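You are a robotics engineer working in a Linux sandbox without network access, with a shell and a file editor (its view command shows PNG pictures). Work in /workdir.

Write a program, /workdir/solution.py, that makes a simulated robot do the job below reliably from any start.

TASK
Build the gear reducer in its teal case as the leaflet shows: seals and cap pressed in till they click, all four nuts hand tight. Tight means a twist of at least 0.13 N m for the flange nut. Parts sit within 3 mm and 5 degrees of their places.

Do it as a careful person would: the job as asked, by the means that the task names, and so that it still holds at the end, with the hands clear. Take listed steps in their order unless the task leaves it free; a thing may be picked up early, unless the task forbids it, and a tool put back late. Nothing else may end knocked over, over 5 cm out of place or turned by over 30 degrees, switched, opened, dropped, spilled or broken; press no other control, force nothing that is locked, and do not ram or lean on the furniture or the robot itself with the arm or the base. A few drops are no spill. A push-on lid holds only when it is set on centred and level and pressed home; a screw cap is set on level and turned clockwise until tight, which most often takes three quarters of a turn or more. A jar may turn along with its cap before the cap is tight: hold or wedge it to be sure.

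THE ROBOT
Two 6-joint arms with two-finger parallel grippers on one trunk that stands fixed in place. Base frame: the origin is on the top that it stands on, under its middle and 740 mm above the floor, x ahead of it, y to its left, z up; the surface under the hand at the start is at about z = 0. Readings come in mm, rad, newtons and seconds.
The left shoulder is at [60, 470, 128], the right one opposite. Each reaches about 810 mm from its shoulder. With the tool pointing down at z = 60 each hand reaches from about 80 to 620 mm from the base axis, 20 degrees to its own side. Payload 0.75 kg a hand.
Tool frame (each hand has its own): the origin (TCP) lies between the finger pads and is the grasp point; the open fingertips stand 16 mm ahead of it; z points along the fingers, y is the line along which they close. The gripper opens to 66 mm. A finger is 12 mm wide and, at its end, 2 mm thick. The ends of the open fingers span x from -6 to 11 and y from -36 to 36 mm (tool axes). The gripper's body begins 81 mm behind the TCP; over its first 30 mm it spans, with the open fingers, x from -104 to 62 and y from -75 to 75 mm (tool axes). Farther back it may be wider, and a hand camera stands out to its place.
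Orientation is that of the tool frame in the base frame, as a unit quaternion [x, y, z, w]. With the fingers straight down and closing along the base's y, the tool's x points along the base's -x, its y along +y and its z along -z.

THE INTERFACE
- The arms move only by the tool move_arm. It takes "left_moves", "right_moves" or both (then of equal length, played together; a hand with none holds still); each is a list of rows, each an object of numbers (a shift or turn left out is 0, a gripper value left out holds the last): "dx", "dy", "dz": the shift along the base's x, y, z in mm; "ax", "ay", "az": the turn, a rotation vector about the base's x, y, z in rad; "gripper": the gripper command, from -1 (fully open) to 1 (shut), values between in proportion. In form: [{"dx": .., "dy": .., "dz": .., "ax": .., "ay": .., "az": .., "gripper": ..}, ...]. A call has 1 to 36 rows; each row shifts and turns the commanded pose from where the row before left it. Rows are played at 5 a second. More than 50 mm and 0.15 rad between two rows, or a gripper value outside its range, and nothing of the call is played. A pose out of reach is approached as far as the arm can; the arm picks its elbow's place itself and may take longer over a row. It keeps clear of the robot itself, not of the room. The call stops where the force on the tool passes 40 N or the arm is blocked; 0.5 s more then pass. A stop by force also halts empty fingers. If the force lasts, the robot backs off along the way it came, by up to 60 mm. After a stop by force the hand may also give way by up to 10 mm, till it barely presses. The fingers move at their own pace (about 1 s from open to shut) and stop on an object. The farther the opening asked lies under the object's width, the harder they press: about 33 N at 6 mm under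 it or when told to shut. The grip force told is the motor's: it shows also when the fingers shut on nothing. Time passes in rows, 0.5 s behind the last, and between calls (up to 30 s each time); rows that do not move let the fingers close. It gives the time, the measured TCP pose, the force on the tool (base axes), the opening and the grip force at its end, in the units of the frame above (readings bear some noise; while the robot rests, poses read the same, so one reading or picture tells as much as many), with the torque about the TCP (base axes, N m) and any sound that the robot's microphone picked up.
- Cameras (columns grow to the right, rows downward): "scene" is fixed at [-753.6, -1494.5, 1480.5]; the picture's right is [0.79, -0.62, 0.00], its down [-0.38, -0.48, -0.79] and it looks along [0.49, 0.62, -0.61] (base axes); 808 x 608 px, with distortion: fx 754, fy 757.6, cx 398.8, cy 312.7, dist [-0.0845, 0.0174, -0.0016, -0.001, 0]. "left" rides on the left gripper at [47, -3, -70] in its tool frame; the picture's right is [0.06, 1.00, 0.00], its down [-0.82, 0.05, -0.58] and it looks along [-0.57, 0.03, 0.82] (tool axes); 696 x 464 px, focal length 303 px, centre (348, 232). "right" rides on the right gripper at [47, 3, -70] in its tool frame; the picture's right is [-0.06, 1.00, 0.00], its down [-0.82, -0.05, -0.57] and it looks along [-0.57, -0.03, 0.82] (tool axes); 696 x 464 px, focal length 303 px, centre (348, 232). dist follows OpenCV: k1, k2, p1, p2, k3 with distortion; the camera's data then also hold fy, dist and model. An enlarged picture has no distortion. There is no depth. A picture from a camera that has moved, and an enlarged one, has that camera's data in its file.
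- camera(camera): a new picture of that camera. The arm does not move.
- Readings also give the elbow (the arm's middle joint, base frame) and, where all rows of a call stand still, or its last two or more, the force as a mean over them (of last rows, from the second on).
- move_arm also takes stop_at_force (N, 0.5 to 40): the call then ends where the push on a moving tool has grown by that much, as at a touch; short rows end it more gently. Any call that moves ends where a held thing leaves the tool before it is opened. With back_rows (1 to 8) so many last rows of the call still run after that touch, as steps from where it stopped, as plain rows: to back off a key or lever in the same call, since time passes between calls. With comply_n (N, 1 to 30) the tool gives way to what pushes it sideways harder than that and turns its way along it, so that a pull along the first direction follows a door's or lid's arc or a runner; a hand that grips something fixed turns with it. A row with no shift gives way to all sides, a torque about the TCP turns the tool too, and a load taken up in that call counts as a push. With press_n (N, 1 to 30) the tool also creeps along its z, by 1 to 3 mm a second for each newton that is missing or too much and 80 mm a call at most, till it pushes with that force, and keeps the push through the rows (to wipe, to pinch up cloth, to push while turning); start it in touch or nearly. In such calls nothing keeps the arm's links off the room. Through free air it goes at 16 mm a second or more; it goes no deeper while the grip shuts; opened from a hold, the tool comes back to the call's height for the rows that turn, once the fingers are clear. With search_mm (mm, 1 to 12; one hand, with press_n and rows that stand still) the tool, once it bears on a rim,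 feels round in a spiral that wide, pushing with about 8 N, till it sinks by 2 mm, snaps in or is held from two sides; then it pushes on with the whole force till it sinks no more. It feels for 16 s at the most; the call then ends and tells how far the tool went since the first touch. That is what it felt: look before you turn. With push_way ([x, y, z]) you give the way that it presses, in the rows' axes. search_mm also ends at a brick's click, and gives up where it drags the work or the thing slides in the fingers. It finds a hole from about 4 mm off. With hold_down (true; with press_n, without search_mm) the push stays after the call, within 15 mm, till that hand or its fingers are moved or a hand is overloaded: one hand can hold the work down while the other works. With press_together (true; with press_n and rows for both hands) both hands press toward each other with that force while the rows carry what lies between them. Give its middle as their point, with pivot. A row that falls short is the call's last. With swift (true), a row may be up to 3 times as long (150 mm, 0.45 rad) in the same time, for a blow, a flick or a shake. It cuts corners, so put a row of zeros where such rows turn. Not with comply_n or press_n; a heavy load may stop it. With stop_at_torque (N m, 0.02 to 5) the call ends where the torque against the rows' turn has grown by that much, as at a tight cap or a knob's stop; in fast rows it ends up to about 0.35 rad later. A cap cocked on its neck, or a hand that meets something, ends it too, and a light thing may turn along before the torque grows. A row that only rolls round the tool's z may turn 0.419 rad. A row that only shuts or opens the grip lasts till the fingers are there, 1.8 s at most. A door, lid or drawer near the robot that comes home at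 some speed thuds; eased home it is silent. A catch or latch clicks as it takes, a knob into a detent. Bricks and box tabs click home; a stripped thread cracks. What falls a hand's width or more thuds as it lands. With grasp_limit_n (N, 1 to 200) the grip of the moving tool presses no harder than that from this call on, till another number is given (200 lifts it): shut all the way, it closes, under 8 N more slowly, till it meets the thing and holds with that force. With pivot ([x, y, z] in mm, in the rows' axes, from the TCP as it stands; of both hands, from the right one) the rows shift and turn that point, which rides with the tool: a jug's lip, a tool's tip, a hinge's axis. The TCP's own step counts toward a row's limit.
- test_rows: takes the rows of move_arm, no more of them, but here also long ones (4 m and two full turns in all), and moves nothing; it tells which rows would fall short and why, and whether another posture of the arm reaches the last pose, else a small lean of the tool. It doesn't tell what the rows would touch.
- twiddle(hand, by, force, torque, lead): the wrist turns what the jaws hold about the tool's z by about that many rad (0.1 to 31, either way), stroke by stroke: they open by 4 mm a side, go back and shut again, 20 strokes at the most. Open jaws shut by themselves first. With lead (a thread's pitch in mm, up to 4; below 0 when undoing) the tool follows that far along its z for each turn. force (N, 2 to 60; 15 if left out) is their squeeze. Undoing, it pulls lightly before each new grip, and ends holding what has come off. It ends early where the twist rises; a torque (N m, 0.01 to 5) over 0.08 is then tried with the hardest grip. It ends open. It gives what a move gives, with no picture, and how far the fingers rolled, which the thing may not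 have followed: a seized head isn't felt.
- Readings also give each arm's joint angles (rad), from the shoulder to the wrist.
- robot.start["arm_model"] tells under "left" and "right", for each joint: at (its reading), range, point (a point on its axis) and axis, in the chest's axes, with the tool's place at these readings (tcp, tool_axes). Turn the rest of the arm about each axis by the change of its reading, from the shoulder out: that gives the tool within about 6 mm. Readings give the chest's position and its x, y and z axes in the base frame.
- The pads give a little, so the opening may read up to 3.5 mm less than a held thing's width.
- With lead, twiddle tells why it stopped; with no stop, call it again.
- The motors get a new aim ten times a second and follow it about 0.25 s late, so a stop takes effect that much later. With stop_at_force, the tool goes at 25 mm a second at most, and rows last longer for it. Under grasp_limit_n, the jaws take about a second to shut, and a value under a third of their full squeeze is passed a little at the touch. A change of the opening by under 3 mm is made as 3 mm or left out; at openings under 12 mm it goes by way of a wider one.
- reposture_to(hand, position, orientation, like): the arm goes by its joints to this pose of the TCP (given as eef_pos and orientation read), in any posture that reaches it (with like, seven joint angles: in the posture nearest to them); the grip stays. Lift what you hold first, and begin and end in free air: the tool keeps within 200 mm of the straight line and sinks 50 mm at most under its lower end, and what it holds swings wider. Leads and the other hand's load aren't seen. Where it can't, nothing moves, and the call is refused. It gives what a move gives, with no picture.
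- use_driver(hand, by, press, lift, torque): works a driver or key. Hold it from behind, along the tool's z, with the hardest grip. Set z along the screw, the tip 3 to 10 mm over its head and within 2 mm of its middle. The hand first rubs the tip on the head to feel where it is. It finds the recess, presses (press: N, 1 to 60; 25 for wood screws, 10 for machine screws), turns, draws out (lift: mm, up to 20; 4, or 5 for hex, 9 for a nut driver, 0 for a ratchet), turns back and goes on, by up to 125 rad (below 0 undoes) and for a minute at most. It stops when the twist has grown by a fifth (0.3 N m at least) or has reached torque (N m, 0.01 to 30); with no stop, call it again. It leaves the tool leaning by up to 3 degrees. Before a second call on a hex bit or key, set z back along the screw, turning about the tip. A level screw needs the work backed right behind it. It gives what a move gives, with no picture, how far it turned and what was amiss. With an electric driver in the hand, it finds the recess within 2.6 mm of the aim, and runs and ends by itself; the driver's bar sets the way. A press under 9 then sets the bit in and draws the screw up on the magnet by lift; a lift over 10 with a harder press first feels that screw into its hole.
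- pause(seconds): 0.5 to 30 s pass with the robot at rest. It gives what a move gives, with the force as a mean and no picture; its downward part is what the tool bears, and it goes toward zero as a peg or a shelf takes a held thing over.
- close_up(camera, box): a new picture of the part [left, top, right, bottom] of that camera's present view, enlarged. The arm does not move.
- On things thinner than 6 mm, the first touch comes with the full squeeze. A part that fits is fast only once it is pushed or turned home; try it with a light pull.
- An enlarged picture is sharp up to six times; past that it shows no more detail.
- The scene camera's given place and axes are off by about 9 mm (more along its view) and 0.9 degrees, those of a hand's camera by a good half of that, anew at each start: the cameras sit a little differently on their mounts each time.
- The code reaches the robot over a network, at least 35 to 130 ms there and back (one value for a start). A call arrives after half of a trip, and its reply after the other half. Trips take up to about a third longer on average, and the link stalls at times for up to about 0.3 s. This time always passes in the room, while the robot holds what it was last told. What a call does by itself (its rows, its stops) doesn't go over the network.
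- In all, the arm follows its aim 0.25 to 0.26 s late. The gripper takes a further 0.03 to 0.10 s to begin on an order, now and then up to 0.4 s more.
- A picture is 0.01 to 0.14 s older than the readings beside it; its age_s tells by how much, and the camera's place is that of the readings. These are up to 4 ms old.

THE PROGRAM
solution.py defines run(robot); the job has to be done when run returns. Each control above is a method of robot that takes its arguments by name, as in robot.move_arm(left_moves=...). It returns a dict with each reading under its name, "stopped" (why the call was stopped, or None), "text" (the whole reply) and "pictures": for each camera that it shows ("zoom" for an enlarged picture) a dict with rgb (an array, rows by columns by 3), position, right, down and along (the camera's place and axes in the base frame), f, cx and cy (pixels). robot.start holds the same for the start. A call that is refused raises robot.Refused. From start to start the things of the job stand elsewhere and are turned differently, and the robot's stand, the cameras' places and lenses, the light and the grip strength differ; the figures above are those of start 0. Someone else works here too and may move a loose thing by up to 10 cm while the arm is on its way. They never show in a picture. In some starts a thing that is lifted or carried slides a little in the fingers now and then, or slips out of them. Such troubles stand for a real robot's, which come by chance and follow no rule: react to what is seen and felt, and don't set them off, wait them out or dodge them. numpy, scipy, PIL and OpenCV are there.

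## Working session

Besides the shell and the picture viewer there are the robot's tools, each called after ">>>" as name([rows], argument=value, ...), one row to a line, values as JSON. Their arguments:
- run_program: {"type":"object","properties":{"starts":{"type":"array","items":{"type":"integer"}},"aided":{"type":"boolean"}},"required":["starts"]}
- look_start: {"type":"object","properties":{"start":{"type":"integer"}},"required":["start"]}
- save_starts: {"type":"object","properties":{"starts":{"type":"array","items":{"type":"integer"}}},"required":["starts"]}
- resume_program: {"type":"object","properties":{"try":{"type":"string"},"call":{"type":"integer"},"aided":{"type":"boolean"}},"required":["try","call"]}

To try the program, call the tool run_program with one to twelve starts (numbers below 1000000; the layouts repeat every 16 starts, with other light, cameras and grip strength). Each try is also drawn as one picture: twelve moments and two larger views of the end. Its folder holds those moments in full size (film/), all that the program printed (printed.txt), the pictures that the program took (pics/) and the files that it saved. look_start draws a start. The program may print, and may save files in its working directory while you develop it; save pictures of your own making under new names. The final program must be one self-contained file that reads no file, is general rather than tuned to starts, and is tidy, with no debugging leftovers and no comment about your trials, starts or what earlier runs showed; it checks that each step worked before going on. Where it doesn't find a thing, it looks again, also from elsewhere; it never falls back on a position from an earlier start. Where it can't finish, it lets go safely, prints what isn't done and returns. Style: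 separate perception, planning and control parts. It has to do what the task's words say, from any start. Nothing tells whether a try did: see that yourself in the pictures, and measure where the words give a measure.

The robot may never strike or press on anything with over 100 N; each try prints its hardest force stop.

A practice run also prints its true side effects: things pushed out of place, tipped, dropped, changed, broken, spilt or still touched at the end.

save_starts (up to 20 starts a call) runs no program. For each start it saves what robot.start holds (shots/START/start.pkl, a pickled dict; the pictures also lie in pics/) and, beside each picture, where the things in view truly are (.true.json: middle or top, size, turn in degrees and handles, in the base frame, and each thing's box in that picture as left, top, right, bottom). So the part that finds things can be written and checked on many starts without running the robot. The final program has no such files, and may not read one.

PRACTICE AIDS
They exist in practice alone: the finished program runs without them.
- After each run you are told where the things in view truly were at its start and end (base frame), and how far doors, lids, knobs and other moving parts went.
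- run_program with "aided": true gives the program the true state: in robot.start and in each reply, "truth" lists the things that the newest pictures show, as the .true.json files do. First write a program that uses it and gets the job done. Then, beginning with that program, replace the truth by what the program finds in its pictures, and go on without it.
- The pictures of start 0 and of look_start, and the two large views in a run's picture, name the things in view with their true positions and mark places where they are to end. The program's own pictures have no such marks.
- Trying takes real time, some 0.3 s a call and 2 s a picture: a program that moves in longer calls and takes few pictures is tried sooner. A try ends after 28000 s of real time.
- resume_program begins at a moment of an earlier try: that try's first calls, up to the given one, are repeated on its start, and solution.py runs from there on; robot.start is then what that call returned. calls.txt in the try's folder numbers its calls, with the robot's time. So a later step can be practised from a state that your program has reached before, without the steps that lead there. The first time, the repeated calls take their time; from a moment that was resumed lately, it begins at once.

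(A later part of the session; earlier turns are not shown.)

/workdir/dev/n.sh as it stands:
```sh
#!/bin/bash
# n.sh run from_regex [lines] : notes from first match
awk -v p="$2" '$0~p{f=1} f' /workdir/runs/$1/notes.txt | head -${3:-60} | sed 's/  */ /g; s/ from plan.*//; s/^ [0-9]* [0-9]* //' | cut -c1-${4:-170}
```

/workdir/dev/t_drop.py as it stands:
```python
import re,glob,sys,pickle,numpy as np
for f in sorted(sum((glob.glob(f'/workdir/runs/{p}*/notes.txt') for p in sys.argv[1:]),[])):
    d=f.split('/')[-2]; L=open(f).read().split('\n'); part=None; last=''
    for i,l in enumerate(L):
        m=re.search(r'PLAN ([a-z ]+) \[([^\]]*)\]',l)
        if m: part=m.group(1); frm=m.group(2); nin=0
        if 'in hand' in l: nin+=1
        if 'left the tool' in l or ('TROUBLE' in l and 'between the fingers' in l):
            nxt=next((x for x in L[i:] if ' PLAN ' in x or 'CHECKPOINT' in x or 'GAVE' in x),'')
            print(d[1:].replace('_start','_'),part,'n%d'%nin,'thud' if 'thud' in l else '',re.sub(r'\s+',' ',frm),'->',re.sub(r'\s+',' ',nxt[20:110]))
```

```bash
cd /workdir; cat src/g_survey.py src/h_plan.py
```

```text
# ======================================================================================
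# PERCEPTION: finding the things on the bench
# ======================================================================================


DOUBTFUL, CERTAIN = 0.3, 0.7
# The plainest things are looked for first: the places that they take are closed to the others.
SEARCH_ORDER = [COVER, GASKET, WHEEL, CAP, LARGE_BEARING, SMALL_BEARING, LARGE_SEAL, SMALL_SEAL,
                LAYSHAFT, HOLLOW_SHAFT, PINION, SLEEVE, NUT]


def ramp(values, zero, one):
    return np.clip((values - zero) / (one - zero), 0, 1)


def colour_maps(view):
    """How much each pixel of a view is of each colour, from 0 to 255."""
    tint = tints(view)
    light, red, yellow = np.moveaxis(tint, -1, 0)
    rough = cv2.GaussianBlur(abs(tint - cv2.GaussianBlur(tint, (0, 0), 3)).sum(-1), (0, 0), 2.5)
    maps = {"table": ramp(abs(red - 0.135), 0.09, 0.05) * ramp(abs(yellow - 0.335), 0.14, 0.08)
            * ramp(light, -0.9, -0.6) * ramp(rough, 0.16, 0.08),
            "red": cv2.dilate(ramp(red, 0.28, 0.45), np.ones((5, 5))),
            "green": cv2.dilate(ramp(red, -0.05, -0.18) * ramp(yellow, 0.25, 0.38), np.ones((5, 5))),
            "grey": cv2.dilate(ramp(yellow, 0.26, 0.16) * ramp(abs(red - 0.04), 0.14, 0.08) * ramp(light, -1.1, -0.7), np.ones((3, 3))),
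            "yellow": ramp(yellow, 0.65, 0.85),
            "bronze": ramp(yellow, 0.38, 0.5) * ramp(red, -0.05, 0.05) * ramp(light, -0.8, -0.5),
            "teal": ramp(red, -0.15, -0.3) * ramp(yellow, 0.25, 0.1),
            "black": ramp(light, -0.6, -0.9) * ramp(yellow, 0.28, 0.2),
            "dim": ramp(light, -0.35, -0.75),
            "pale": ramp(yellow, 0.29, 0.23) * ramp(abs(red - 0.05), 0.08, 0.05) * ramp(light, -0.35, -0.15),
            "rough": ramp(rough, 0.07, 0.2)}
    return {name: cv2.pyrDown((255 * values).astype(np.uint8)) for name, values in maps.items()}


class Chart:
    """The bench as seen from straight above, put together from many views, for any height."""
    CORNER, CELL, SHAPE = np.array([0.0, -620.0]), 2.0, (620, 370)

    def __init__(self, views):
        self.views, self.layers = views, {}
        self.colours = [colour_maps(view) for view in views]
        self.weights = []
        for view in views:
            pixels = np.stack(np.meshgrid(*(np.arange(0, size, 2) for size in view.hidden.shape[::-1])), -1)
            self.weights.append((view.shows(pixels) * np.maximum(-unit(view.ray(pixels))[..., 2], 0) ** 10).astype(np.float32))

    def place(self, cell):
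        return np.r_[self.CORNER + self.CELL * np.asarray(cell), 0]

    def layer(self, colour, z):
        """How much of a colour lies on the level z. A half stands for what no view shows."""
        z = 8 * round(z / 8)
        if (colour, z) not in self.layers:
            total, weight = np.full(self.SHAPE, 0.0005, np.float32), np.full(self.SHAPE, 0.001, np.float32)
            for view, colours, weights in zip(self.views, self.colours, self.weights):
                lens = np.array([[view.f, 0, view.centre[0]], [0, view.f, view.centre[1]], [0, 0, 2]])
                warp = lens @ view.pose[:3, :3].T @ np.c_[self.CELL * X, self.CELL * Y, self.place((0, 0)) + z * Z - view.eye]
                both = cv2.warpPerspective(np.dstack([weights * colours[colour] / 255, weights]), warp, self.SHAPE[::-1],
                                           flags=cv2.INTER_LINEAR | cv2.WARP_INVERSE_MAP)
                total, weight = total + both[..., 0], weight + both[..., 1]
            self.layers[colour, z] = (255 * total / weight).astype(np.uint8)
        return self.layers[colour, z]

    def match(self, swatches):
        """How well swatches fit at each cell, from 0 to 1."""
        score = 1.0
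        for colour, points in swatches:
            total = np.zeros(self.SHAPE, np.float32)
            for point in points:
                slide = np.float32([[1, 0, -round(point[0] / self.CELL)], [0, 1, -round(point[1] / self.CELL)]])
                total += cv2.warpAffine(self.layer(colour.split()[-1], point[2]), slide, self.SHAPE[::-1],
                                        flags=cv2.INTER_NEAREST, borderValue=128)
            share = total / (255 * len(points))
            score = score * (0.05 + 0.95 * (1 - share if colour.startswith("not") else share))
        return score ** (1 / len(swatches))

    def bare_spots(self):
        """A grid of places, each with the radius of the bare table round it."""
        bare = cv2.medianBlur(self.layer("table", 0), 7) > 140
        radius = cv2.distanceTransform(bare.astype(np.uint8), cv2.DIST_L2, 3) * self.CELL
        return [(self.place((column, row)), float(radius[row, column]))
                for row in range(0, self.SHAPE[0], 15) for column in range(0, self.SHAPE[1], 15)]

    def proposals(self, part, tilt):
        """The places where a part's colours fit best, as (score, pose)."""
        swatches = fallen_swatches(part, tilt) if tilt else part.swatches
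        spins = np.arange(0, 360, 12) if tilt else np.arange(0, 360 / part.fold, 6) if part.fold in (1, 2) else [0]
        best, best_spin = np.zeros(self.SHAPE, np.float32), np.zeros(self.SHAPE)
        for spin in rad(spins):
            score = self.match([(colour, carry(part.resting(tilt, spin), points)) for colour, points in swatches])
            best_spin[score > best], best = spin, np.maximum(best, score)
        rows, columns = np.nonzero((best >= cv2.dilate(best, np.ones((15, 15)))) & (best > 0.5))
        order = np.argsort(-best[rows, columns])
        return [(float(best[row, column]), shifted(part.resting(tilt, best_spin[row, column]), self.place((column, row))))
                for row, column in zip(rows[order], columns[order])]


def fallen_swatches(part, tilt):
    """A shaft that lies on its side covers the table along its axis and leaves it bare beside it."""
    if part is LAYSHAFT:
        rest = part.resting(tilt, 0)
        beside = carry(inverse(rest), ring(45, 0, carry(rest, part.height / 2 * Z)[:2]))
        small_gear = np.vstack([arc(15, z, ANY, 5, span=np.pi + np.array([-1.2, 1.2])).points for z in (16, 24)])
        return [("not table", np.vstack([ring(22, 46), grid((-7,), (0,), 3), grid((-7,), (0,), 62)])), ("rough", ring(34, 44)),
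                ("rough", small_gear), ("not rough", beside), ("table", beside)]
    heights = np.linspace(4, part.height - 4, 12)
    radii = [max(tube.outer for tube in part.pieces if tube.low - 3 <= z <= tube.high + 3) for z in heights]
    sides = np.array([[0, side * radius, z] for z, radius in zip(heights, radii) for side in (1, -1)])
    return [("not table", np.vstack([heights[:, None] * Z, sides * (1, 0.7, 1)])), ("rough", sides * (1, 0.9, 1)),
            ("not rough", np.array([-14 * Z, (part.height + 14) * Z])), ("table", sides[::2] + 12 * Y), ("table", sides[1::2] - 12 * Y)]


def clearest_views(views, bench, item):
    """The views that show most of a thing, and from nearest above."""
    def worth(view):
        points = item.hull[::3]
        shown = view.shows(view.project(points)) & ~bench.covers(points, view.eye)
        return (shown.mean() > 0.6) * shown.mean() ** 3 * view.f / length(item.place - view.eye) * unit(view.eye - item.place)[2] ** 2

    ranked = sorted(((worth(view), index) for index, view in enumerate(views)), reverse=True)
    return [views[index] for value, index in ranked[:3] if value > 0.4 * ranked[0][0] > 0]


def confirm(views, bench, item):
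    """Fits a thing's edges where it is thought to be. Gives how well they agree and its pose."""
    fits = [measure_on_table(view, item, 6) for view in clearest_views(views, bench, item)]
    if not fits:
        return 0.0, item.pose
    return np.mean([fit.share for fit in fits]), max(fits, key=lambda fit: fit.matched).pose


def find(chart, bench, part, within_reach_of):
    """The likeliest free place of a part, or None. Its colours propose places and its edges confirm one."""
    def candidates(tilt):
        for score, frame in chart.proposals(part, tilt):
            for ground in bench.grounds(part, frame):
                item = Item(part, raised(frame, ground))
                if min(length((item.place - shoulder)[:2]) for shoulder in within_reach_of) < 660 and bench.has_room_for(item):
                    yield score, item

    best, best_belief = None, DOUBTFUL
    for tilt in (0, *part.tumbles):
        for score, item in islice(candidates(tilt), 14):
            if best_belief > min(CERTAIN, score):
                break
            share, item.pose = confirm(chart.views, bench, item)
            item.why = (score, share)
            if score * share > best_belief:
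                best, best_belief = item, score * share
    return best


def take_stock(views, bench, wanted, shoulders):
    """Finds the wanted parts on the table anew, and the first time also the things that they must not be confused with."""
    chart = Chart(views)
    bench.loose, bench.bare_spots = [], chart.bare_spots()
    for part in (RACK, LEAFLET):
        if not any(item.part is part for item in bench.fixtures):
            bench.fixtures += [Item(part, frame) for _, frame in chart.proposals(part, 0)[:1]]
    for part in SEARCH_ORDER:
        for _ in range(wanted.count(part)):
            item = find(chart, bench, part, shoulders)
            if item is None:
                break
            bench.loose.append(item)
            if part is GASKET and item.place[2] > TRAY.height / 2:
                bench.fixtures = [other for other in bench.fixtures if other.part is not TRAY]
                bench.fixtures.append(Item(TRAY, raised(item.pose, -item.place[2])))

# ======================================================================================
# PLANNING: tool poses and reach
# ======================================================================================

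SIDES = {"left": 1, "right": -1}


def tool_axes(facing, lean=0.0):
    """A tool that points down, its camera looking towards 'facing' and its tip leaning that way."""
    return turn(facing * Z) @ turn(-lean * Y) @ TOOL_DOWN


def elbow_room(arm, tool):
    """How far an elbow may still swing out to the left, where the wall is."""
    q = arm.solve(tool)
    elbow = arm.shoulder[1] + arm.upper * np.sin(q[1] + arm.crook) * np.sin(q[0])
    return abs(arm.shoulder[1]) + 30 - elbow


def reachable(arm, tool, spare=20.0):
    """Whether an arm takes a pose with length to spare, inside its ranges, clear of its shoulder and with its elbow in."""
    if arm.stretch(tool) < spare:
        return False
    q = arm.solve(tool)
    in_range = (q > arm.low + 0.15).all() and (q < arm.high - 0.15).all() and abs(q[3]) < 1.2 and q[4] > 0.25
    body = carry(tool, [0, 0, -95]) - arm.shoulder
    apart = body[2] > 85 or length(body[:2]) > (168 if abs(q[5]) < 0.2 else 202)
    barred = any(length(difference(tool, other) / (25, 25, 70, 0.3, 0.3, 0.3)) < 1 for other in arm.barred)
    return in_range and apart and not barred and elbow_room(arm, tool) > 0


def within_reach(arm, tool, spare=14.0, point=(0, 0, 0)):
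    """A tool swung about one of its points as far as the arm's reach, its wrist and its elbow ask."""
    axis = np.cross(radial(heading(tool[:3, 3] - arm.shoulder)), Z)
    for _ in range(90):
        outward = arm.stretch(tool) < spare or arm.solve(tool)[4] > arm.high[4] - 0.12
        way = 1 if outward else -1 if elbow_room(arm, tool) < -5 else 0
        if not way:
            break
        tool = turned_about(tool, carry(tool, point), way * rad(0.5) * axis)
    return tool


def viewpoint(hand, target, distance, swing=0.0, lean=0.0):
    """A tool pose from which the camera sees a target clear of the fingers."""
    mount = hand.calibration.mount(hand.camera)
    local = mount[:3, 3] + distance * np.array([-np.sin(rad(17)), 0, np.cos(rad(17))])
    outward = heading(target - hand.arm.shoulder)
    axes = tool_axes(outward + swing, lean)
    for _ in range(30):
        if hand.arm.stretch(pose(target - axes @ local, axes)) >= 20:
            break
        axes = turn(rad(2) * np.cross(radial(outward), Z)) @ axes
    return pose(target - axes @ local, axes)


# ======================================================================================
# PLANNING: grasps
# ======================================================================================

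LEANS = rad([0] + [side * lean for lean in (4, 8, 12, 16, 20, 24, 28, 32, 36, 40, 45, 50) for side in (1, -1)])
STEEP_LEANS = rad([side * lean for lean in range(55, 116, 5) for side in (1, -1)])
ROLLS = rad([0, 5, -5, 10, -10, 15, -15])
FACINGS = rad(np.arange(0, 360, 10))
AMPLE = 8 * np.log(12)          # the merit of a pose with room all round
AWKWARD = 15.0                  # the merit of a move below which a way round by the table is looked for
RELAY_TOLL, ROLL_TOLL = 6.0, 20.0


def box_points(low, high, pitch):
    grids = np.meshgrid(*(np.linspace(a, b, int((b - a) / pitch) + 2) for a, b in zip(low, high)))
    points = np.stack(grids, -1).reshape(-1, 3)
    return points[((points == low) | (points == high)).any(1)]


def finger_points():
    """Points on a finger, with y counted from its pad."""
    layers = []
    for z in np.r_[TIP:-30:-4, -35:-73:-6]:
        low, high, back = (np.interp(-z, [-TIP, 20, 45, 56], edge)
                           for edge in ([-2.5, -16, -25, -19], [8.5, 17, 26, 19], [2, 22, 27, 27]))
        layers.append(box_points((low, 0, z), (high, back, z), 6 if z > -30 else 9))
    return np.unique(np.vstack(layers), axis=0)


FINGER_POINTS = finger_points()
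BODY_POINTS = np.vstack([box_points((-19, -76, -97), (19, 76, -73), 8), box_points((-34, -70, -97), (26, 70, -88), 10),
                         box_points((20, -13, -95), (62, 13, -68), 8), box_points((-112, -23, -130), (-45, 23, -88), 9),
                         box_points((-45, -32, -230), (25, 32, -100), 25)])


@cache
def hand_points(opening):
    return np.vstack([(FINGER_POINTS + opening / 2 * Y) * (1, side, 1) for side in (1, -1)] + [BODY_POINTS])


def grasp_pose(grip, facing, lean, roll=0.0):
    """The tool's pose in the frame of the part that it grips. A roll puts one pad higher than the other."""
    axes, depth = turn(roll * radial(facing)) @ tool_axes(facing, lean), (grip.high - grip.low) / 2
    corner = depth * np.cos(lean) + 5.5 * abs(np.sin(lean))
    middle = np.r_[grip.centre, grip.low + max(depth, corner - 1)] + grip.aside * radial(facing + np.pi / 2)
    return pose(middle - axes @ [PAD, 0, TIP - depth], axes)


@dataclass
class Seat:
    """Where a part is to go."""
    pose: np.ndarray
    rims: tuple = ()            # the heights above it at which the part may catch on its way down
    release: float = 0.0        # the fingers get no farther than this above it
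    keyed: bool = False         # whether the part's turn about its axis matters
    hosts: tuple = ()           # things that the fingertips may touch
    twists: tuple = (0.0,)      # turns to try where it catches
    by_eye: bool = False        # whether the part is centred by eye and let fall, not felt in

    @property
    def entry(self):
        return max(self.rims + (self.release,))


@dataclass
class Hold:
    """How a hand takes a part to a seat: the tool's facing in the part's frame at the pick and at the seat."""
    item: Item
    seat: Seat
    side: str
    grip: Grip
    slant: tuple                # the tool's lean and roll on the part
    taken: float
    set_down: float
    merit: float

    @property
    def grasp(self):
        return grasp_pose(self.grip, self.taken, *self.slant)


def lean_toll(lean):
    return 10 * abs(lean) + 6 * lean ** 2


def rate_tool(arm, tool, rise, points, clearance):
    """The merit of working at a tool pose that is reached from so far above."""
    if not (reachable(arm, tool, 9) and reachable(arm, raised(tool, rise), 5)):
        return -np.inf
    points = carry(tool, points)
    room = clearance(points)
    if room < 1.0 or points[:, 2].min() < -1.0:
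        return -np.inf
    return (8 * np.log(room) - 0.003 * max(0.0, 50 - arm.stretch(tool)) ** 2 - 0.8 * arm.solve(tool)[5] ** 2
            - lean_toll(np.pi - lean_of(tool)))


def best_of(holds):
    return max(filter(None, holds), key=lambda hold: hold.merit, default=None)


class MovePlanner:
    """Finds ways to move one part."""

    def __init__(self, bench, arms, item):
        self.bench, self.arms, self.item = bench, arms, item
        self.clearance, self.rated = bench.clearance([item]), {}

    def _facings(self, grip):
        if not self.item.upright:
            return heading(self.item.pose[2, :3]) + rad([half + roll for half in (0, 180) for roll in range(-32, 33, 8)])
        return np.array(grip.facings) if grip.facings else FACINGS

    def _slants(self, grip, rolls):
        """The leans and rolls at which a grip can be used, the least awkward first, each with its toll."""
        if self.item.upright:
            slants = [(2 * lean_toll(np.hypot(lean, roll)) + ROLL_TOLL * abs(roll), (lean, roll)) for lean in LEANS for roll in rolls]
            return sorted(slants)
        fingers = hand_points(grip.width + 3)
        return [(0.0, (lean, 0.0)) for lean in np.r_[LEANS, STEEP_LEANS]
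                if self.item.part.distance(carry(grasp_pose(grip, 0, lean), fingers)).min() > 0.3]

    def _picks(self, side, grip, slant):
        """The merit of picking the part up, for each facing."""
        if (side, grip, slant) not in self.rated:
            arm, fingers = self.arms[side], hand_points(grip.width + 2 * grip.room)
            strain = 0.015 * self.item.part.heavy * max(0.0, length((self.item.place - arm.shoulder)[:2]) - 590) ** 2
            self.rated[side, grip, slant] = np.array([
                rate_tool(arm, self.item.pose @ grasp_pose(grip, facing, *slant), 25, fingers, self.clearance) - strain
                for facing in self._facings(grip)])
        return self.rated[side, grip, slant]

    def direct(self, seat, rolls=(0.0,)):
        """The best way for one hand to take the part to a seat, or None."""
        clearance, best = self.bench.clearance([self.item, *seat.hosts]), None
        for grip in self.item.grips:
            fingers, takes = hand_points(grip.width + 3), self._facings(grip)
            sets = takes if seat.keyed else FACINGS
            for toll, slant in self._slants(grip, rolls):
                for side, arm in self.arms.items():
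                    bar = -np.inf if best is None else best.merit + grip.toll
                    if 2 * AMPLE - toll <= bar or self._picks(side, grip, slant).max() + AMPLE <= bar:
                        continue
                    picked = self._picks(side, grip, slant) - ROLL_TOLL * abs(slant[1])
                    placed = np.array([rate_tool(arm, raised(seat.pose, seat.release) @ grasp_pose(grip, facing, *slant),
                                                 seat.entry - seat.release + 10, fingers, clearance) for facing in sets])
                    take, put = ((picked + placed).argmax(),) * 2 if seat.keyed else (picked.argmax(), placed.argmax())
                    if picked[take] + placed[put] > bar:
                        best = Hold(self.item, seat, side, grip, slant, takes[take], sets[put], picked[take] + placed[put] - grip.toll)
        return best

    def _rests(self, keyed):
        """Poses on bare table between the arms. A shaft that has fallen over is laid down as it lay, only turned."""
        item, spots = self.item, []
        between = np.array([250.0, 0.5 * item.place[1], 0])
        for place in sorted(self.bench.free_spots(item), key=lambda place: length(place - between)):
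            if all(length(place - spot) > 55 for spot in spots) and len(spots) < 16:
                spots.append(place)
                for spin in rad(np.arange(0, 360, 45) if keyed else [0]):
                    rest = pose(place, turn(spin * Z))
                    yield rest if item.upright else rest @ shifted(item.pose, -item.middle * (1, 1, 0))

    def by_relay(self, seat):
        """The best way to put the part on a spot of the table from which it can be taken to a seat, or None."""
        keyed, holds = seat.keyed or not self.item.upright, []
        for rest in self._rests(keyed):
            hold = self.direct(Seat(rest, release=-1.0, keyed=keyed), (0.0,) if keyed else ROLLS)
            onward = hold and MovePlanner(self.bench, self.arms, Item(self.item.part, rest)).direct(seat)
            if onward:
                hold.merit += onward.merit - 2 * AMPLE - RELAY_TOLL
                holds.append(hold)
            if len(holds) >= (8 if keyed else 3):
                break
        return best_of(holds)


def plan_move(bench, arms, items, seat):
    """The next move that brings one of some like parts to a seat or nearer to it, or None."""
    planners = [MovePlanner(bench, arms, item) for item in items]
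    best = best_of(planner.direct(seat) for planner in planners)
    if best is None or best.merit < AWKWARD:
        best = best_of([best] + [planner.by_relay(seat) for planner in planners])
    return best


def plan_press(bench, arms, item, spans, avoid=None):
    """A hand, its pose and its opening for pressing on a part's top with both fingertips, or None.

    The fingers keep away from the closing line of the pose 'avoid' where they can.
    """
    clearance, best, best_merit = bench.clearance([item]), None, -np.inf
    for span in spans:
        points, grip = hand_points(span), Grip(span, item.part.height, item.part.height)
        for lean in LEANS[abs(LEANS) < 0.45]:
            if best_merit > AMPLE - 4 * lean_toll(lean):
                break
            for side, arm in arms.items():
                for facing in FACINGS:
                    tool = item.pose @ grasp_pose(grip, facing, lean)
                    merit = rate_tool(arm, tool, 20, points, clearance) - 3 * lean_toll(lean)
                    merit -= 0 if avoid is None else 6 * abs(avoid[:3, 1] @ tool[:3, 1])
                    if merit > best_merit:
                        best, best_merit = (side, tool, span), merit
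    return best


def plan_strokes(arms, foot):
    """The hand, its lean and the half angle of its strokes for turning a nut that stands at this point, or None."""
    for lean, half in rad([(0, 120), (0, 90)] + [(lean, 60) for lean in range(0, 14, 2)] + [(lean, 30) for lean in range(0, 32, 2)]):
        for side, arm in sorted(arms.items(), key=lambda entry: length(foot - entry[1].shoulder)):
            facings = heading(foot - arm.shoulder) + np.array([-half, 0, half + 0.2])
            if all(reachable(arm, pose(foot) @ grasp_pose(NUT.grips[0], facing, lean), 10) for facing in facings):
                return side, lean, half
    return None
```

```bash
cd /workdir; cat src/a_geometry.py src/b_edges.py src/d_shapes.py | grep -v '^$'; cat dev/devtools.py; python dev/t_drop.py 03 04 050
```

```text
"""Builds the gear reducer with two soft arms and their hand cameras.
The file has four parts: geometry (frames and the shapes of the parts), perception (pictures to
poses), planning (grasps, reach and routes) and control (motions, skills and the leaflet's steps).
Lengths are in mm and angles in rad. Poses are 4 x 4 matrices.
"""
from dataclasses import dataclass, replace
from functools import cache
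from itertools import islice
import cv2
import numpy as np
from scipy.spatial.transform import Rotation
# ======================================================================================
# GEOMETRY: frames
# ======================================================================================
X, Y, Z = np.eye(3)
TOOL_DOWN = np.diag([-1.0, 1.0, -1.0])
rad = np.radians
def pose(position=(0, 0, 0), axes=np.eye(3)):
    matrix = np.eye(4)
    matrix[:3, :3], matrix[:3, 3] = axes, position
    return matrix
def turn(vector):
    return cv2.Rodrigues(np.asarray(vector, float))[0]
def turn_vector(axes):
    return Rotation.from_matrix(axes).as_rotvec()
def inverse(frame):
    return pose(-frame[:3, :3].T @ frame[:3, 3], frame[:3, :3].T)
def carry(frame, points):
    """Points given in a frame, expressed in its parent."""
    return np.asarray(points, float) @ frame[:3, :3].T + frame[:3, 3]
def nudged(frame, step):
    """A frame shifted by step[:3] and turned about its own origin by step[3:] (parent's axes)."""
    return pose(frame[:3, 3] + step[:3], turn(step[3:]) @ frame[:3, :3])
def difference(goal, frame):
    """The step that nudges a frame onto the goal."""
    return np.r_[goal[:3, 3] - frame[:3, 3], turn_vector(goal[:3, :3] @ frame[:3, :3].T)]
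def shifted(frame, shift):
    return pose(frame[:3, 3] + shift, frame[:3, :3])
def raised(frame, height):
    return shifted(frame, height * Z)
def spun(frame, angle):
    """A frame turned about its own z."""
    return frame @ pose(axes=turn(angle * Z))
def turned_about(frame, point, vector):
    """A frame turned by a rotation vector about a point of its parent."""
    return pose(point + turn(vector) @ (frame[:3, 3] - point), turn(vector) @ frame[:3, :3])
def length(vector):
    return float(np.linalg.norm(vector))
def unit(vectors):
    vectors = np.asarray(vectors, float)
    return vectors / np.maximum(np.linalg.norm(vectors, axis=-1, keepdims=True), 1e-12)
def turn_between(a, b):
    """The shortest turn that takes direction a to direction b."""
    axis = np.cross(unit(a), unit(b))
    return turn(unit(axis) * np.arctan2(length(axis), unit(a) @ unit(b)))
def lean_of(frame):
    """The angle between a frame's z and the vertical."""
    return float(np.arccos(np.clip(frame[2, 2], -1, 1)))
def heading(vector):
    return float(np.arctan2(vector[1], vector[0]))
def radial(angle):
    angle = np.asarray(angle, float)
    return np.stack([np.cos(angle), np.sin(angle), 0 * angle], -1)
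def wrap(angle, period=2 * np.pi):
    return (angle + period / 2) % period - period / 2
def cross_matrix(v):
    return np.array([[0, -v[2], v[1]], [v[2], 0, -v[0]], [-v[1], v[0], 0]])
def spread(shift, tilt, lift=None, spin=None):
    """Covariance of a pose that is known to so many mm and degrees (sideways, upward; tilt, spin)."""
    lift, spin = shift if lift is None else lift, tilt if spin is None else spin
    return np.diag(np.r_[shift, shift, lift, rad([tilt, tilt, spin])] ** 2)
def moved_origin(arm):
    """Maps a step about one point to the same motion about a point that lies 'arm' away."""
    matrix = np.eye(6)
    matrix[:3, 3:] = -cross_matrix(arm)
    return matrix
# ======================================================================================
# GEOMETRY: outlines
# ======================================================================================
# How the colour changes when an edge is crossed outward, as weights on log brightness,
# log red/green and log green/blue. ANY stands for a change of any kind.
BRIGHTER, DARKER = (1.0, 0, 0), (-1.0, 0, 0)
REDDER, LESS_RED = (0, 1.0, 0), (0, -1.0, 0)
WARMER, LESS_YELLOW = (0, 0.8, 1.2), (0, 0, -1.0)
ANY = (0, 0, 0)
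@dataclass
class Outline:
    """Edge points of a shape with the edge's direction, the way across it and the colour change."""
    points: np.ndarray
    along: np.ndarray
    across: np.ndarray
    cue: np.ndarray
    def __getitem__(self, keep):
        return Outline(self.points[keep], self.along[keep], self.across[keep], self.cue[keep])
    def __len__(self):
        return len(self.points)
    def placed(self, frame):
        axes = frame[:3, :3].T
        return Outline(carry(frame, self.points), self.along @ axes, self.across @ axes, self.cue)
    def as_hole(self):
        return Outline(self.points, self.along, -self.across, self.cue)
    def faces(self, eye, least=0.0):
        """Which points have their outward side turned to the eye."""
        return (unit(eye - self.points) * self.across).sum(1) > least
    def shaded(self, eye):
        """The edges of a top face: those that face the eye border on a dark side."""
        return Outline(self.points, self.along, self.across, np.where(self.faces(eye)[:, None], DARKER, self.cue))
    @staticmethod
    def join(pieces):
        return Outline(*(np.vstack([getattr(piece, name) for piece in pieces])
                         for name in ("points", "along", "across", "cue")))
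def arc(radius, z, cue, count=40, centre=(0, 0), span=(0, 2 * np.pi)):
    outward = radial(span[0] + (np.arange(count) + 0.5) / count * (span[1] - span[0]))
    return Outline(np.r_[centre, z] + radius * outward, np.cross(Z, outward), outward, np.tile(cue, (count, 1)))
def segment(start, end, across, cue, count):
    start, end = np.asarray(start, float), np.asarray(end, float)
    points = start + ((np.arange(count) + 0.5) / count)[:, None] * (end - start)
    return Outline(points, *(np.tile(row, (count, 1)).astype(float) for row in (unit(end - start), across, cue)))
def flanks(radius, low, high, eye, cue, count, centre=(0, 0)):
    """The two lines that bound an upright cylinder as the eye sees it."""
    towards = eye[:2] - centre
    half = np.arccos(min(1.0, radius / length(towards)))
    lines = []
    for outward in radial(heading(towards) + np.array([half, -half])):
        foot = np.r_[centre, 0] + radius * outward
        lines.append(segment(foot + low * Z, foot + high * Z, outward, cue, count))
    return Outline.join(lines)[np.full(2 * count, half > 0.3)]
@dataclass
class Oval:
    """The hull of two circles on the y axis."""
    y_large: float
    r_large: float
    y_small: float
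    r_small: float
    @property
    def taper(self):
        return np.arcsin((self.r_large - self.r_small) / (self.y_small - self.y_large))
    def grown(self, by):
        return Oval(self.y_large, self.r_large + by, self.y_small, self.r_small + by)
    def distance(self, points):
        """Signed distance from the oval, seen from above."""
        x, y = abs(points[..., 0]), points[..., 1]
        nearest = np.clip(y - x * np.tan(self.taper), self.y_large, self.y_small)
        return np.hypot(x, y - nearest) - self.r_large + (nearest - self.y_large) * np.sin(self.taper)
    def outline(self, z, cue, count=24):
        taper = self.taper
        pieces = [arc(self.r_large, z, cue, 2 * count, (0, self.y_large), (np.pi - taper, 2 * np.pi + taper)),
                  arc(self.r_small, z, cue, 3 * count // 2, (0, self.y_small), (taper, np.pi - taper))]
        for outward in radial([taper, np.pi - taper]):
            pieces.append(segment([0, self.y_large, z] + self.r_large * outward,
                                  [0, self.y_small, z] + self.r_small * outward, outward, cue, count))
        return Outline.join(pieces)
def from_block(across, along):
    """The signed distance from a prism, given those from its side and from its ends."""
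    return np.hypot(np.maximum(across, 0), np.maximum(along, 0)) + np.minimum(np.maximum(across, along), 0)
SIGHT_STEPS = np.cumsum(1.5 * 1.07 ** np.arange(27))
def in_sight(points, eye, solid):
    """Whether the lines from points to the eye miss a solid, given as a test on points."""
    return ~solid(points[:, None] + SIGHT_STEPS[:, None] * unit(eye - points)[:, None]).any(1)
# ======================================================================================
# GEOMETRY: the case and the hand
# ======================================================================================
# The case's frame lies on the table under the layshaft, with y towards the input shaft.
OUTPUT, LAY, INPUT = -58.0, 0.0, 48.0
PLATE_TOP, FLOOR, RIM, STUD_TOP = 8.07, 23.87, 67.2, 103.0
PLATE = np.array([[-83.4, -134.3, 0], [83.4, -134.3, 0], [83.4, 108, 0], [-83.4, 108, 0]])
INSIDE, OUTSIDE = Oval(-57.73, 51.36, 47.77, 37.08), Oval(-57.73, 57.72, 47.77, 44.4)
STUDS = np.array([[-63.65, -57.6], [63.65, -57.6], [-50.85, 43.95], [50.85, 43.95]])
POCKETS = {OUTPUT: 24.37, LAY: 18.12, INPUT: 18.12}
def from_studs(points):
    return np.linalg.norm(points[..., None, :2] - STUDS, axis=-1).min(-1)
def in_case_wall(points):
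    studs = from_studs(points)
    wall = (INSIDE.distance(points) > 0) & (OUTSIDE.distance(points) < 0) | (studs < 11)
    return wall & (points[..., 2] < RIM - 0.5) | (studs < 5) & (points[..., 2] < STUD_TOP)
def plate_outline(eye):
    pieces = []
    for start, end in zip(PLATE, np.roll(PLATE, -1, 0)):
        outward, count = np.cross(unit(end - start), Z), int(length(end - start) / 6)
        foot = segment(start, end, outward, BRIGHTER, count // 2)
        pieces += [segment(start + PLATE_TOP * Z, end + PLATE_TOP * Z, outward, WARMER, count), foot[foot.faces(eye, 0.25)]]
    return Outline.join(pieces)
def rim_outline():
    outside = OUTSIDE.outline(RIM, LESS_RED)
    pieces = [INSIDE.outline(RIM, REDDER), outside[from_studs(outside.points) > 18]]
    for stud in STUDS:
        outward = 0 if stud[0] > 0 else np.pi
        pieces.append(arc(11.12, RIM, LESS_RED, 8, stud, (outward - 1.4, outward + 1.4)))
    return Outline.join(pieces)
def empty_case(eye):
    pockets = [arc(radius, FLOOR, REDDER, 36, (0, y)) for y, radius in POCKETS.items()]
    outline = Outline.join(pockets + [rim_outline(), plate_outline(eye)])
    return outline[in_sight(outline.points, eye, in_case_wall)]
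# A finger in the tool's frame, with y counted from its pad: the corners of its tip and of its root.
TIP, PAD = 16.0, 3.0
FINGER = np.array([[8.3, 0, TIP], [-1.7, 0, TIP], [8.3, 1.57, TIP], [-15.7, 3.94, -20], [13.6, 22.3, -20]])
def finger_outline(opening):
    pieces = []
    for side in (1, -1):
        near, far, back, far_root, near_root = (FINGER + opening / 2 * Y) * (1, side, 1)
        pieces += [segment(near, far, -side * Y, BRIGHTER, 14),
                   segment(far + 0.05 * (far_root - far), far_root, -side * Y, BRIGHTER, 20),
                   segment(back + 0.03 * (near_root - back), back + 0.6 * (near_root - back), X + Z, BRIGHTER, 20),
                   segment(near + 0.5 * side * Y, near + 1.3 * side * Y, X + Z, BRIGHTER, 3)]
    return Outline.join(pieces)
def finger_hulls(opening):
    """Corners of the two fingers as far back as the camera sees them."""
    corners = np.vstack([FINGER, [[-1.7, 1.6, TIP], [11, 0, -45], [17, 40, -50], [-24, 4, -45], [-26, 42, -50]]])
    return [(corners + opening / 2 * Y) * (1, side, 1) for side in (1, -1)]

# ---- development only
import pickle, time, sys, traceback, os
np.set_printoptions(precision=2, suppress=True, linewidth=200)
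DEV = dict(pics=0, tag='', cell=None, calls=0, t0=time.time(), T={})
PARTS = {v.name: v for v in list(globals().values()) if isinstance(v, Part)}
NAMES={'small ball bearing':SMALL_BEARING,'large ball bearing':LARGE_BEARING,'small oil seal':SMALL_SEAL,'large oil seal':LARGE_SEAL,'blind cap':CAP,'spacer sleeve':SLEEVE,'hollow output shaft':HOLLOW_SHAFT,'input pinion shaft':PINION,'layshaft gear':LAYSHAFT,'bronze output wheel':WHEEL,'green gasket':GASKET,'gear case cover':COVER,'flange nut':NUT}
def note(*words):
    if words == (None,): return
    cell = DEV['cell']
    with open('notes.txt', 'a') as f:
        print('%4.0f %4.0f c%d p%d' % (time.time() - DEV['t0'], cell.link.readings['clock'] if cell else 0, DEV['calls'], DEV['pics']), *words, file=f)
def deg(d): return np.r_[d[:3], np.degrees(d[3:])]
def thin(view):
    return dict(jpg=cv2.imencode('.jpg', view.rgb, [1, 97, cv2.IMWRITE_JPEG_SAMPLING_FACTOR, cv2.IMWRITE_JPEG_SAMPLING_FACTOR_444])[1], f=view.f, centre=view.centre, read=view.read, pose=view.pose, side=view.side, tool_read=view.tool_read, tool=view.tool, opening=view.opening)
_look, _init, _fit_shape = Hand._view, Cell.__init__, fit_shape
def look(self, *a, **k):
    view = _look(self, *a, **k); view.number = DEV['pics']
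    with open('views.pkl', 'ab') as f:
        pickle.dump(dict(thin(view), wide=view.rgb.shape[1] > 1000, n=DEV['pics'], tag=DEV['tag'], case=self.calibration.case(), state=self.calibration.state, truth=DEV.get('truth')), f)
    return view
def fit_shape(views, shape, *a, **k):
    fit = _fit_shape(views, shape, *a, **k)
    for view in views if isinstance(views, list) else [views]:
        if hasattr(view, 'number'):
            with open('fits.pkl', 'ab') as f:
                pickle.dump((view.number, getattr(shape, 'name', 'case'), fit.matched, fit.share, fit.pose, view.project(seen_outline(view, shape, fit.pose).points).astype(np.float32)), f)
    return fit
_move = Link.move
def call(self, **k):
    stopped = _move(self, **k); r = self.readings; DEV['calls'] += 1
    with open('replies.txt', 'a') as f:
        print('#%d' % DEV['calls'], {a: (len(b) if 'moves' in a else b) for a, b in k.items()}, '\n', '\n'.join(l for l in r['text'].split('\n') if not l.startswith('truth')), file=f)
    extra = [l for l in r['text'].split('\n') if l.strip() and not l.startswith(('clock', 'left_', 'right_', 'chest', 'left joints', 'right joints', 'truth', 'stops so far', 'stopped in'))]
    if extra or stopped: note('  >>', stopped, ' | '.join(extra)[:400])
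    DEV['now'] = r.get('truth')
    return stopped
def picture(self, camera, box=None):
    reply = self.robot.camera(camera=camera) if box is None else self.robot.close_up(camera=camera, box=box)
    DEV['calls'] += 1; DEV['pics'] += 1; DEV['now'] = DEV['truth'] = reply.get('truth')
    for t in DEV['truth'] or []: DEV['T'][(t['name'], tuple(t['centre']))] = t
    return reply["pictures"][camera if box is None else "zoom"]
def init(self, robot):
    _init(self, robot); DEV['cell'] = self
Hand._view, Link.move, Link.picture, Cell.__init__ = look, call, picture, init
def tell(part=None, within=110):
    near = DEV['cell'].case[:3, 3]
    if not DEV.get('now'): return
    note('TRUTH', '; '.join('%s %s t%s y%s z%s' % (t['name'], (np.array(t['centre'][:2]) - near[:2]).round(), t['tilt'], t['yaw'], t['foot_top_z']) for t in DEV['now'] or [] if (part is None or NAMES.get(t['name']) is part) and length(np.array(t['centre'][:2]) - near[:2]) < within))
class Saver(pickle.Pickler):
    def persistent_id(self, o):
        if isinstance(o, Part): return ('part', o.name)
        if isinstance(o, Link): return ('link',)
        if isinstance(o, Step): return ('step', [s.name for s in STEPS].index(o.name))
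        if isinstance(o, Grip): return next(('grip', p.name, i) for p in PARTS.values() for i, g in enumerate([*p.grips, *p.side_grips]) if g is o)
class Loader(pickle.Unpickler):
    def persistent_load(self, k): return self.link if k[0] == 'link' else STEPS[k[1]] if k[0] == 'step' else PARTS[k[1]] if k[0] == 'part' else [*PARTS[k[1]].grips, *PARTS[k[1]].side_grips][k[2]]
    def find_class(self, m, n): return globals()[n] if n in globals() and not m.startswith('numpy') else super().find_class(m, n)
def checkpoint(state, name=''):
    import types; m = types.ModuleType(__name__); m.__dict__.update(globals()); sys.modules[__name__] = m
    with open('ck_%d.pkl' % DEV['calls'], 'wb') as f: Saver(f).dump((state, DEV['cell'], DEV['calls'], DEV['pics'], DEV['cell'].link.readings['clock']))
    note('CHECKPOINT', name, DEV['calls'])
def restore(robot):
    if robot.start['clock'] < 0.5: return None
    with open(open('/workdir/dev/resume.txt').read().strip(), 'rb') as f:
        loader = Loader(f); loader.link = Link(robot); state, DEV['cell'], DEV['calls'], DEV['pics'], clock = loader.load()
    for h in DEV['cell'].hands.values(): h.__dict__.setdefault('sag', np.zeros(6))
    note('RESUMED', clock, robot.start['clock']); return state
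def begin(job):
    DEV['tag'] = job.todo[0].name; checkpoint(job, job.todo[0].name)
    if job.todo[0].name == STOP: raise Hopeless('dev stop')
STOP = None
def run(robot):
    job = restore(robot)
    if job is None: DEV['tag'] = 'round'; job = Job(robot)
    try: job.build()
    except (Trouble, Hopeless) as reason:
        note('GAVE UP', repr(reason)); print('Stopped:', reason, job.todo[0].name)
    except Exception:
        note('CRASH', traceback.format_exc()); print('crash', job.todo[0].name)
    else: note('BUILT'); print('built')
    pickle.dump((job.cell.calibration.state, job.cell.calibration.covariance, job.cell.calibration.rough_case), open('cal.pkl', 'wb'))
    job.stand_clear()
43_16 nut n0  467.86 -72.4 99.13 ->  PLAN nut [468.63 -71.35 99.57] right 0.0 [12. 0. 30. 40.] 26 True
43_16 nut n0  468.63 -71.35 99.57 ->  PLAN nut [468.61 -71.39 99.6 ] right 0.0 [12. 0. 30. 40.] 26 True
43_16 nut n5  545.21 41.26 0.55 ->  PLAN nut [692.13 416.67 0.14] left 0.0 [ 20. 0. 30. 310.] 24 True
43_19 nut n0  471.14 -69.85 96.98 ->  PLAN nut [469.98 -70.58 99.34] right 0.0 [12. 0. 30. 40.] 26 True
43_28 sleeve n1 thud 134.14 47.59 -0.59 -> PLAN sleeve [409.66 -68.81 61.7 ] right 0.0 [ 0. 0. 80. 50.] 25 True
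44_16 gasket n0  302.86 355.1 9.88 -> 
44_22 gasket n0  253.81 358.54 10.68 -> 
45_44 small bearing n1 thud  421.06 -484.18 -1.06 -> PLAN small bearing [ 235.8 -461.39 -0.99] right 0.0 [ 8. 0. 0. 50.] 35 True
48_49 sleeve n0  239.49 -54.88 -0.68 -> PLAN sleeve [240.58 -60.02 -0.93] right 0.0 [ 0. 0. 70. 50.] 33 True
48_49 large bearing n1   197.85 -419.18 -0.23 -> PLAN large bearing [ 198.53 -420.97 -0.6 ] right 0.0 [-12. 0. 20. 140.] 33 True
48_49 small bearing n0   98.85 -189.21 -1.11 -> PLAN small bearing [ 84.5 -128.18 -1.2 ] right 0.0 [ 8. 0. 90. 50.] 35 True
48_54 hollow shaft n0  463.48 -70.51 -0.41 -> PLAN hollow shaft [463.21 -66.3 -0.61] right 0.0 [ 4. 0. 10. 50.] 36 True
50_54 large bearing n2   226.89 -237. -0.33 -> HECKPOINT layshaft's bearing in the case 103
50_54 cover n0  461.17 355.4 -1.17 -> PLAN cover [461.68 357.63 -1.23] left 0.0 [ 4. 0. -90. -90.] 35 True
50_57 layshaft n1 thud  572.22 -375.91 0.13 -> GAVE UP Hopeless('the layshaft could not be fitted')
50_61 input pinion n1 thud  193.01 -409.17 -0.53 -> PLAN input pinion [ 222.09 -214.45 21.91] left 0.0 [ -55. 0. -177.36 70. ] 11 
50_67 wheel n1  169.46 71.57 1.01 -> PLAN wheel [176.87 67.85 1.98] right 0.0 [ 0. 0. 320. 320.] 39 True
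50_67 small bearing n1 thud  328.59 -431.95 -0.28 -> PLAN small bearing [ 365.58 -281.2 -0.44] right 0.0 [ 8. 0. 30. 50.] 35 True
```

```bash
cd /workdir; dev/n.sh 051_start1008 "CHECKPOINT small seal" 16 200; echo ....; dev/n.sh 051_start1015 "CHECKPOINT cap" 40 200 | grep -v "case seen"; echo ....; grep -n -B3 -A6 "left the tool" runs/051_start1014/notes.txt | tail -22 | cut -c1-200 | sed 's/  */ /g'
```

```text
1404 740 c535 p182 CHECKPOINT small seal 535
1405 740 c535 p182 PLAN small seal [230.39 -6.83 -0.88] left 0.0 [ 4. 0. 290. 310.] 33 True
1410 746 c538 p183 sight small seal 0.88 [ 0.07 -2.4 1.88 -0.05 -0.02 -0. ]
1413 749 c541 p184 sight small seal 0.89 [-0.26 0.23 0.05 -0.09 0.02 -0.02]
1416 752 c543 p184 at grasp [ 0.5 -0.57 0.41 -0.19 -0.07 0.04]
1418 753 c544 p184 gripped 35.6 38
1420 754 c545 p184 >> stopped in row 5 (left hand): the held thing left the tool; the commanded pose is now the measured one 
1424 759 c547 p184 TROUBLE Missing('the left hand has lost its part')
1482 790 c587 p210 STOCK [('cap', [384.0, -165.0, 1.0], [0.92, 0.7]), ('large seal', [327.0, -338.0, -1.0], [0.99, 0.85]), ('small seal', [230.0, -7.0, -1.0], [0.98, 0.79]), ('nut', [225.0, -265.0, 0.
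1483 790 c587 p210 PLAN small seal [230.27 -6.51 -0.87] left 0.0 [ 4. 0. 290. 310.] 33 True
1500 810 c591 p211 sight small seal 0.9 [-0.11 -1.81 1.9 -0.12 -0.03 -0.01]
1503 812 c594 p212 sight small seal 0.93 [-0.07 0.07 0.15 -0.1 -0. -0.01]
1511 821 c601 p212 at grasp [-1.57 0.66 0. -0.27 -0.21 -0.06]
1513 823 c602 p212 gripped 35.6 38
1517 824 c604 p213 in hand 0.8 60 [-0.26 -0.15 0.01 0.27 0.21 0.1 ] [-1.04 -0.16 0.06 0.33 0.69 0.02]
1523 828 c606 p214 in hand 0.84 63 [ 0.21 -0.26 -0.18 0.34 0.33 0.1 ] [-0.83 -0.42 -0.12 0.67 1.02 0.13]
....
2004 870 c604 p215 CHECKPOINT cap 604
2005 870 c604 p215 PLAN cap [ 270.21 -347.9 1.06] right 0.0 [ 8. 0. 30. 50.] 31 True
2012 878 c608 p216 sight cap 0.89 [ 0.49 1.04 -0.85 -0.02 0.04 -0. ]
2015 880 c611 p217 sight cap 0.92 [-0.17 -0.21 -0.24 -0.02 0.01 0. ]
2017 883 c613 p217 at grasp [-1.4 0.06 0.06 0.03 0.12 -0.14]
2018 884 c614 p217 gripped 36.5 38
2021 886 c616 p218 in hand 0.89 58 [-0.92 -0.13 0.21 0.01 -0.62 0.02] [-1.84 -0.14 -0.08 0.21 -0.66 0.21]
2028 890 c618 p219 in hand 0.85 57 [ 0.36 0.19 -0.17 -0.06 0.31 -0.03] [-1.49 0.06 -0.25 0.15 -0.35 0.18]
2031 892 c620 p220 go 19.5 [0. 0.] [ 0.75 -1.65 16.84 -0.95 0.17 0.05] [0.7 1.9 1.9]
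2032 892 c621 p221 in hand 0.86 57 [-0.07 0.24 -0.2 -0.26 0.25 0.08] [-1.56 0.29 -0.45 -0.12 -0.1 0.26]
2035 894 c623 p222 go 12.5 [0. 0.] [ 0.31 0.22 12.75 -0.1 0.11 0.18] [3.9 6.3 0.3]
2036 895 c624 p222 go 10.2 [0. 0.] [-0.41 -0.21 10.03 -0.11 0.11 0.13] [4.1 6.5 0.9]
2050 897 c625 p222 go 4.2 [0. 0.] [ 0.07 0.29 5.29 0.08 -0.06 0.05] [4.2 6.7 0.5]
2053 897 c626 p223 in hand 0.94 61 [ 0.22 0.06 -1.19 0.06 -0.09 -0.05] [-1.34 0.36 -1.64 -0.06 -0.19 0.21]
2053 897 c626 p223 centre 0 0.22564552176703875 6.434245013542181
2069 902 c632 p225 INSPECT cap 0.89 68 [-0.01 -0.06 3.31 0.36 0.29 -0. ]
2084 910 c637 p226 >> None heard: snap
2084 910 c637 p226 touched right 16 [ 0.17 0.18 3.26 0.16 -0.32 -0.04] [4.8 6.4 1.7]
2090 912 c638 p226 CHECKPOINT large seal 638
2091 912 c638 p226 PLAN large seal [ 556.4 -459.16 -0.77] right 0.0 [ 0. 0. 0. 50.] 34 True
2097 917 c641 p227 sight large seal 0.83 [-0.81 1.79 1.85 -0.01 -0.04 -0.01]
2099 920 c644 p228 sight large seal 0.91 [-0.1 0.02 -0.11 -0.02 -0.07 -0.02]
2102 923 c646 p228 at grasp [-0.28 -0.08 -0.38 0.16 -0.07 -0.23]
2104 924 c647 p228 gripped 46.9 50
2108 926 c649 p229 in hand 0.88 71 [-0.48 -0.21 0.44 0.32 -0.33 0.04] [ 0.34 -0.22 -0.42 0.49 -0.38 -0.41]
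2115 931 c651 p230 in hand 0.9 72 [ 0.11 0.2 -0.31 -0.03 0.13 -0.06] [ 0.44 -0.02 -0.73 0.46 -0.25 -0.47]
2119 933 c653 p231 go 34.5 [0. 0.] [ 0.21 -0.95 32.65 -0.23 0.25 0.19] [4.5 5.8 1.4]
2121 933 c654 p232 in hand 0.77 62 [-0.09 -0.01 -0.08 0.09 0.18 0. ] [ 0.36 -0.03 -0.81 0.54 -0.07 -0.47]
2124 935 c656 p233 go 27.5 [0. 0.] [ 0.69 -0.62 27.72 -0.38 0.41 -0.14] [ 2.5 3.4 -0.8]
2126 936 c657 p233 go 22.5 [0. 0.] [-0.79 0.95 23.38 -0.36 0.32 -0.2 ] [4.7 5.4 0.8]
2142 943 c662 p233 low 15.0 [0. 0.] [ 0.63 0.66 16.26 0.2 -0.1 0.28] [2.8 4.3 4.5] 3.1
2171 947 c665 p233 low 2.8 [0. 0.] [ 0.34 0.89 4. 0.49 -0.23 0.15] [0.8 1.6 7.3] 5.9
2171 947 c665 p233 ENTERED 0
....
--
490-2811 1580 c973 p277 strokes left [ 0. 120.]
491-2826 1597 c979 p277 turned 4.2 [-2.49 -1.46 33.11] 8.0 16.3 [ 3.5 -9.4 -3.2] [0.02 0.09 0.01] 0
492-2841 1620 c987 p277 turned 8.4 [-2.91 -1.43 28.04] 7.0 16.8 [ 0.5 -5.7 2.7] [-0.08 -0.01 0.01] 0
493:2871 1637 c992 p277 >> stopped in row 22 (left hand): the held thing left the tool; the commanded pose is now the measured one 
494-2871 1637 c992 p277 turned 11.0 [-1.48 -1.29 42.82] 6.4 0.0 [ 0.1 -1.8 0.3] [0.01 0.03 0.02] 0
495-2882 1653 c998 p277 turned 14.7 [-4.86 0.6 27.29] 5.5 16.1 [ 0.3 -3.8 -10.8] [-0.06 0. 0.04] 0
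496-2896 1675 c1006 p277 turned 18.9 [-2.56 0.88 27.79] 4.5 16.3 [ 1.4 -3.7 -6.5] [-0.08 -0.1 0.03] 0
497-2910 1697 c1013 p277 turned 23.0 [-3.39 0.77 25.56] 3.5 16.3 [ 3. -7.3 -0.5] [0.05 0.02 0. ] 0
498-2921 1714 c1017 p277 turned 27.2 [-1.9 0.9 25.16] 2.5 16.1 [ 3.8 -5.2 -4. ] [0.07 0.06 0.05] 0
499-2940 1732 c1021 p277 turned 31.4 [-3.37 0.58 23.99] 1.5 16.3 [ 0.5 -2.7 -2.7] [ 0.03 -0.05 0.06] 0
--
528-3054 1842 c1083 p289 turned 4.2 [-4.22 0.7 30.51] 7.1 16.3 [ -1.8 0.8 -15.3] [-0.03 0.04 0.04] 0
529-3065 1863 c1090 p289 turned 8.4 [-4.79 0.29 28.64] 6.1 16.3 [-4.4 3.6 -9.6] [ 0.03 -0.01 0.03] 0
530-3076 1883 c1096 p289 turned 12.6 [-4.01 0.41 25.27] 5.1 16.6 [ 0.3 -1.1 -14.7] [0.04 0.03 0.03] 0
531:3088 1904 c1103 p289 >> stopped in row 35 (left hand): the held thing left the tool; the commanded pose is now the measured one 
532-3088 1904 c1103 p289 turned 16.8 [-1.97 5.15 32.47] 4.1 0.0 [ 0.4 -0.6 -0.8] [0.08 0.03 0.02] 0
533-3099 1924 c1109 p289 turned 21.0 [-4.52 -0.66 24.43] 3.1 16.3 [ 0.5 -1.6 1.8] [0.24 0.14 0.02] 0
534-3109 1943 c1114 p289 turned 25.1 [-5.76 -0.45 23.63] 2.1 16.3 [ 1.2 -4.5 0.1] [0.03 0.05 0.01] 0
535-3122 1961 c1118 p289 turned 29.3 [-4.19 -0.23 23.02] 1.1 16.3 [ 2.2 -5.3 1. ] [0.3 0.14 0.02] 0
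536-3149 1985 c1127 p289 turned 33.5 [-5.12 -0.32 20.75] 0.1 16.3 [ 3.7 -7.6 0.8] [0.3 0.2 0.04] 0
537-3176 2004 c1132 p289 turned 37.7 [-5.61 -0.22 22.35] 0.0 16.3 [ 2.3 -4.6 1.5] [0.3 0.08 0.08] 0
```

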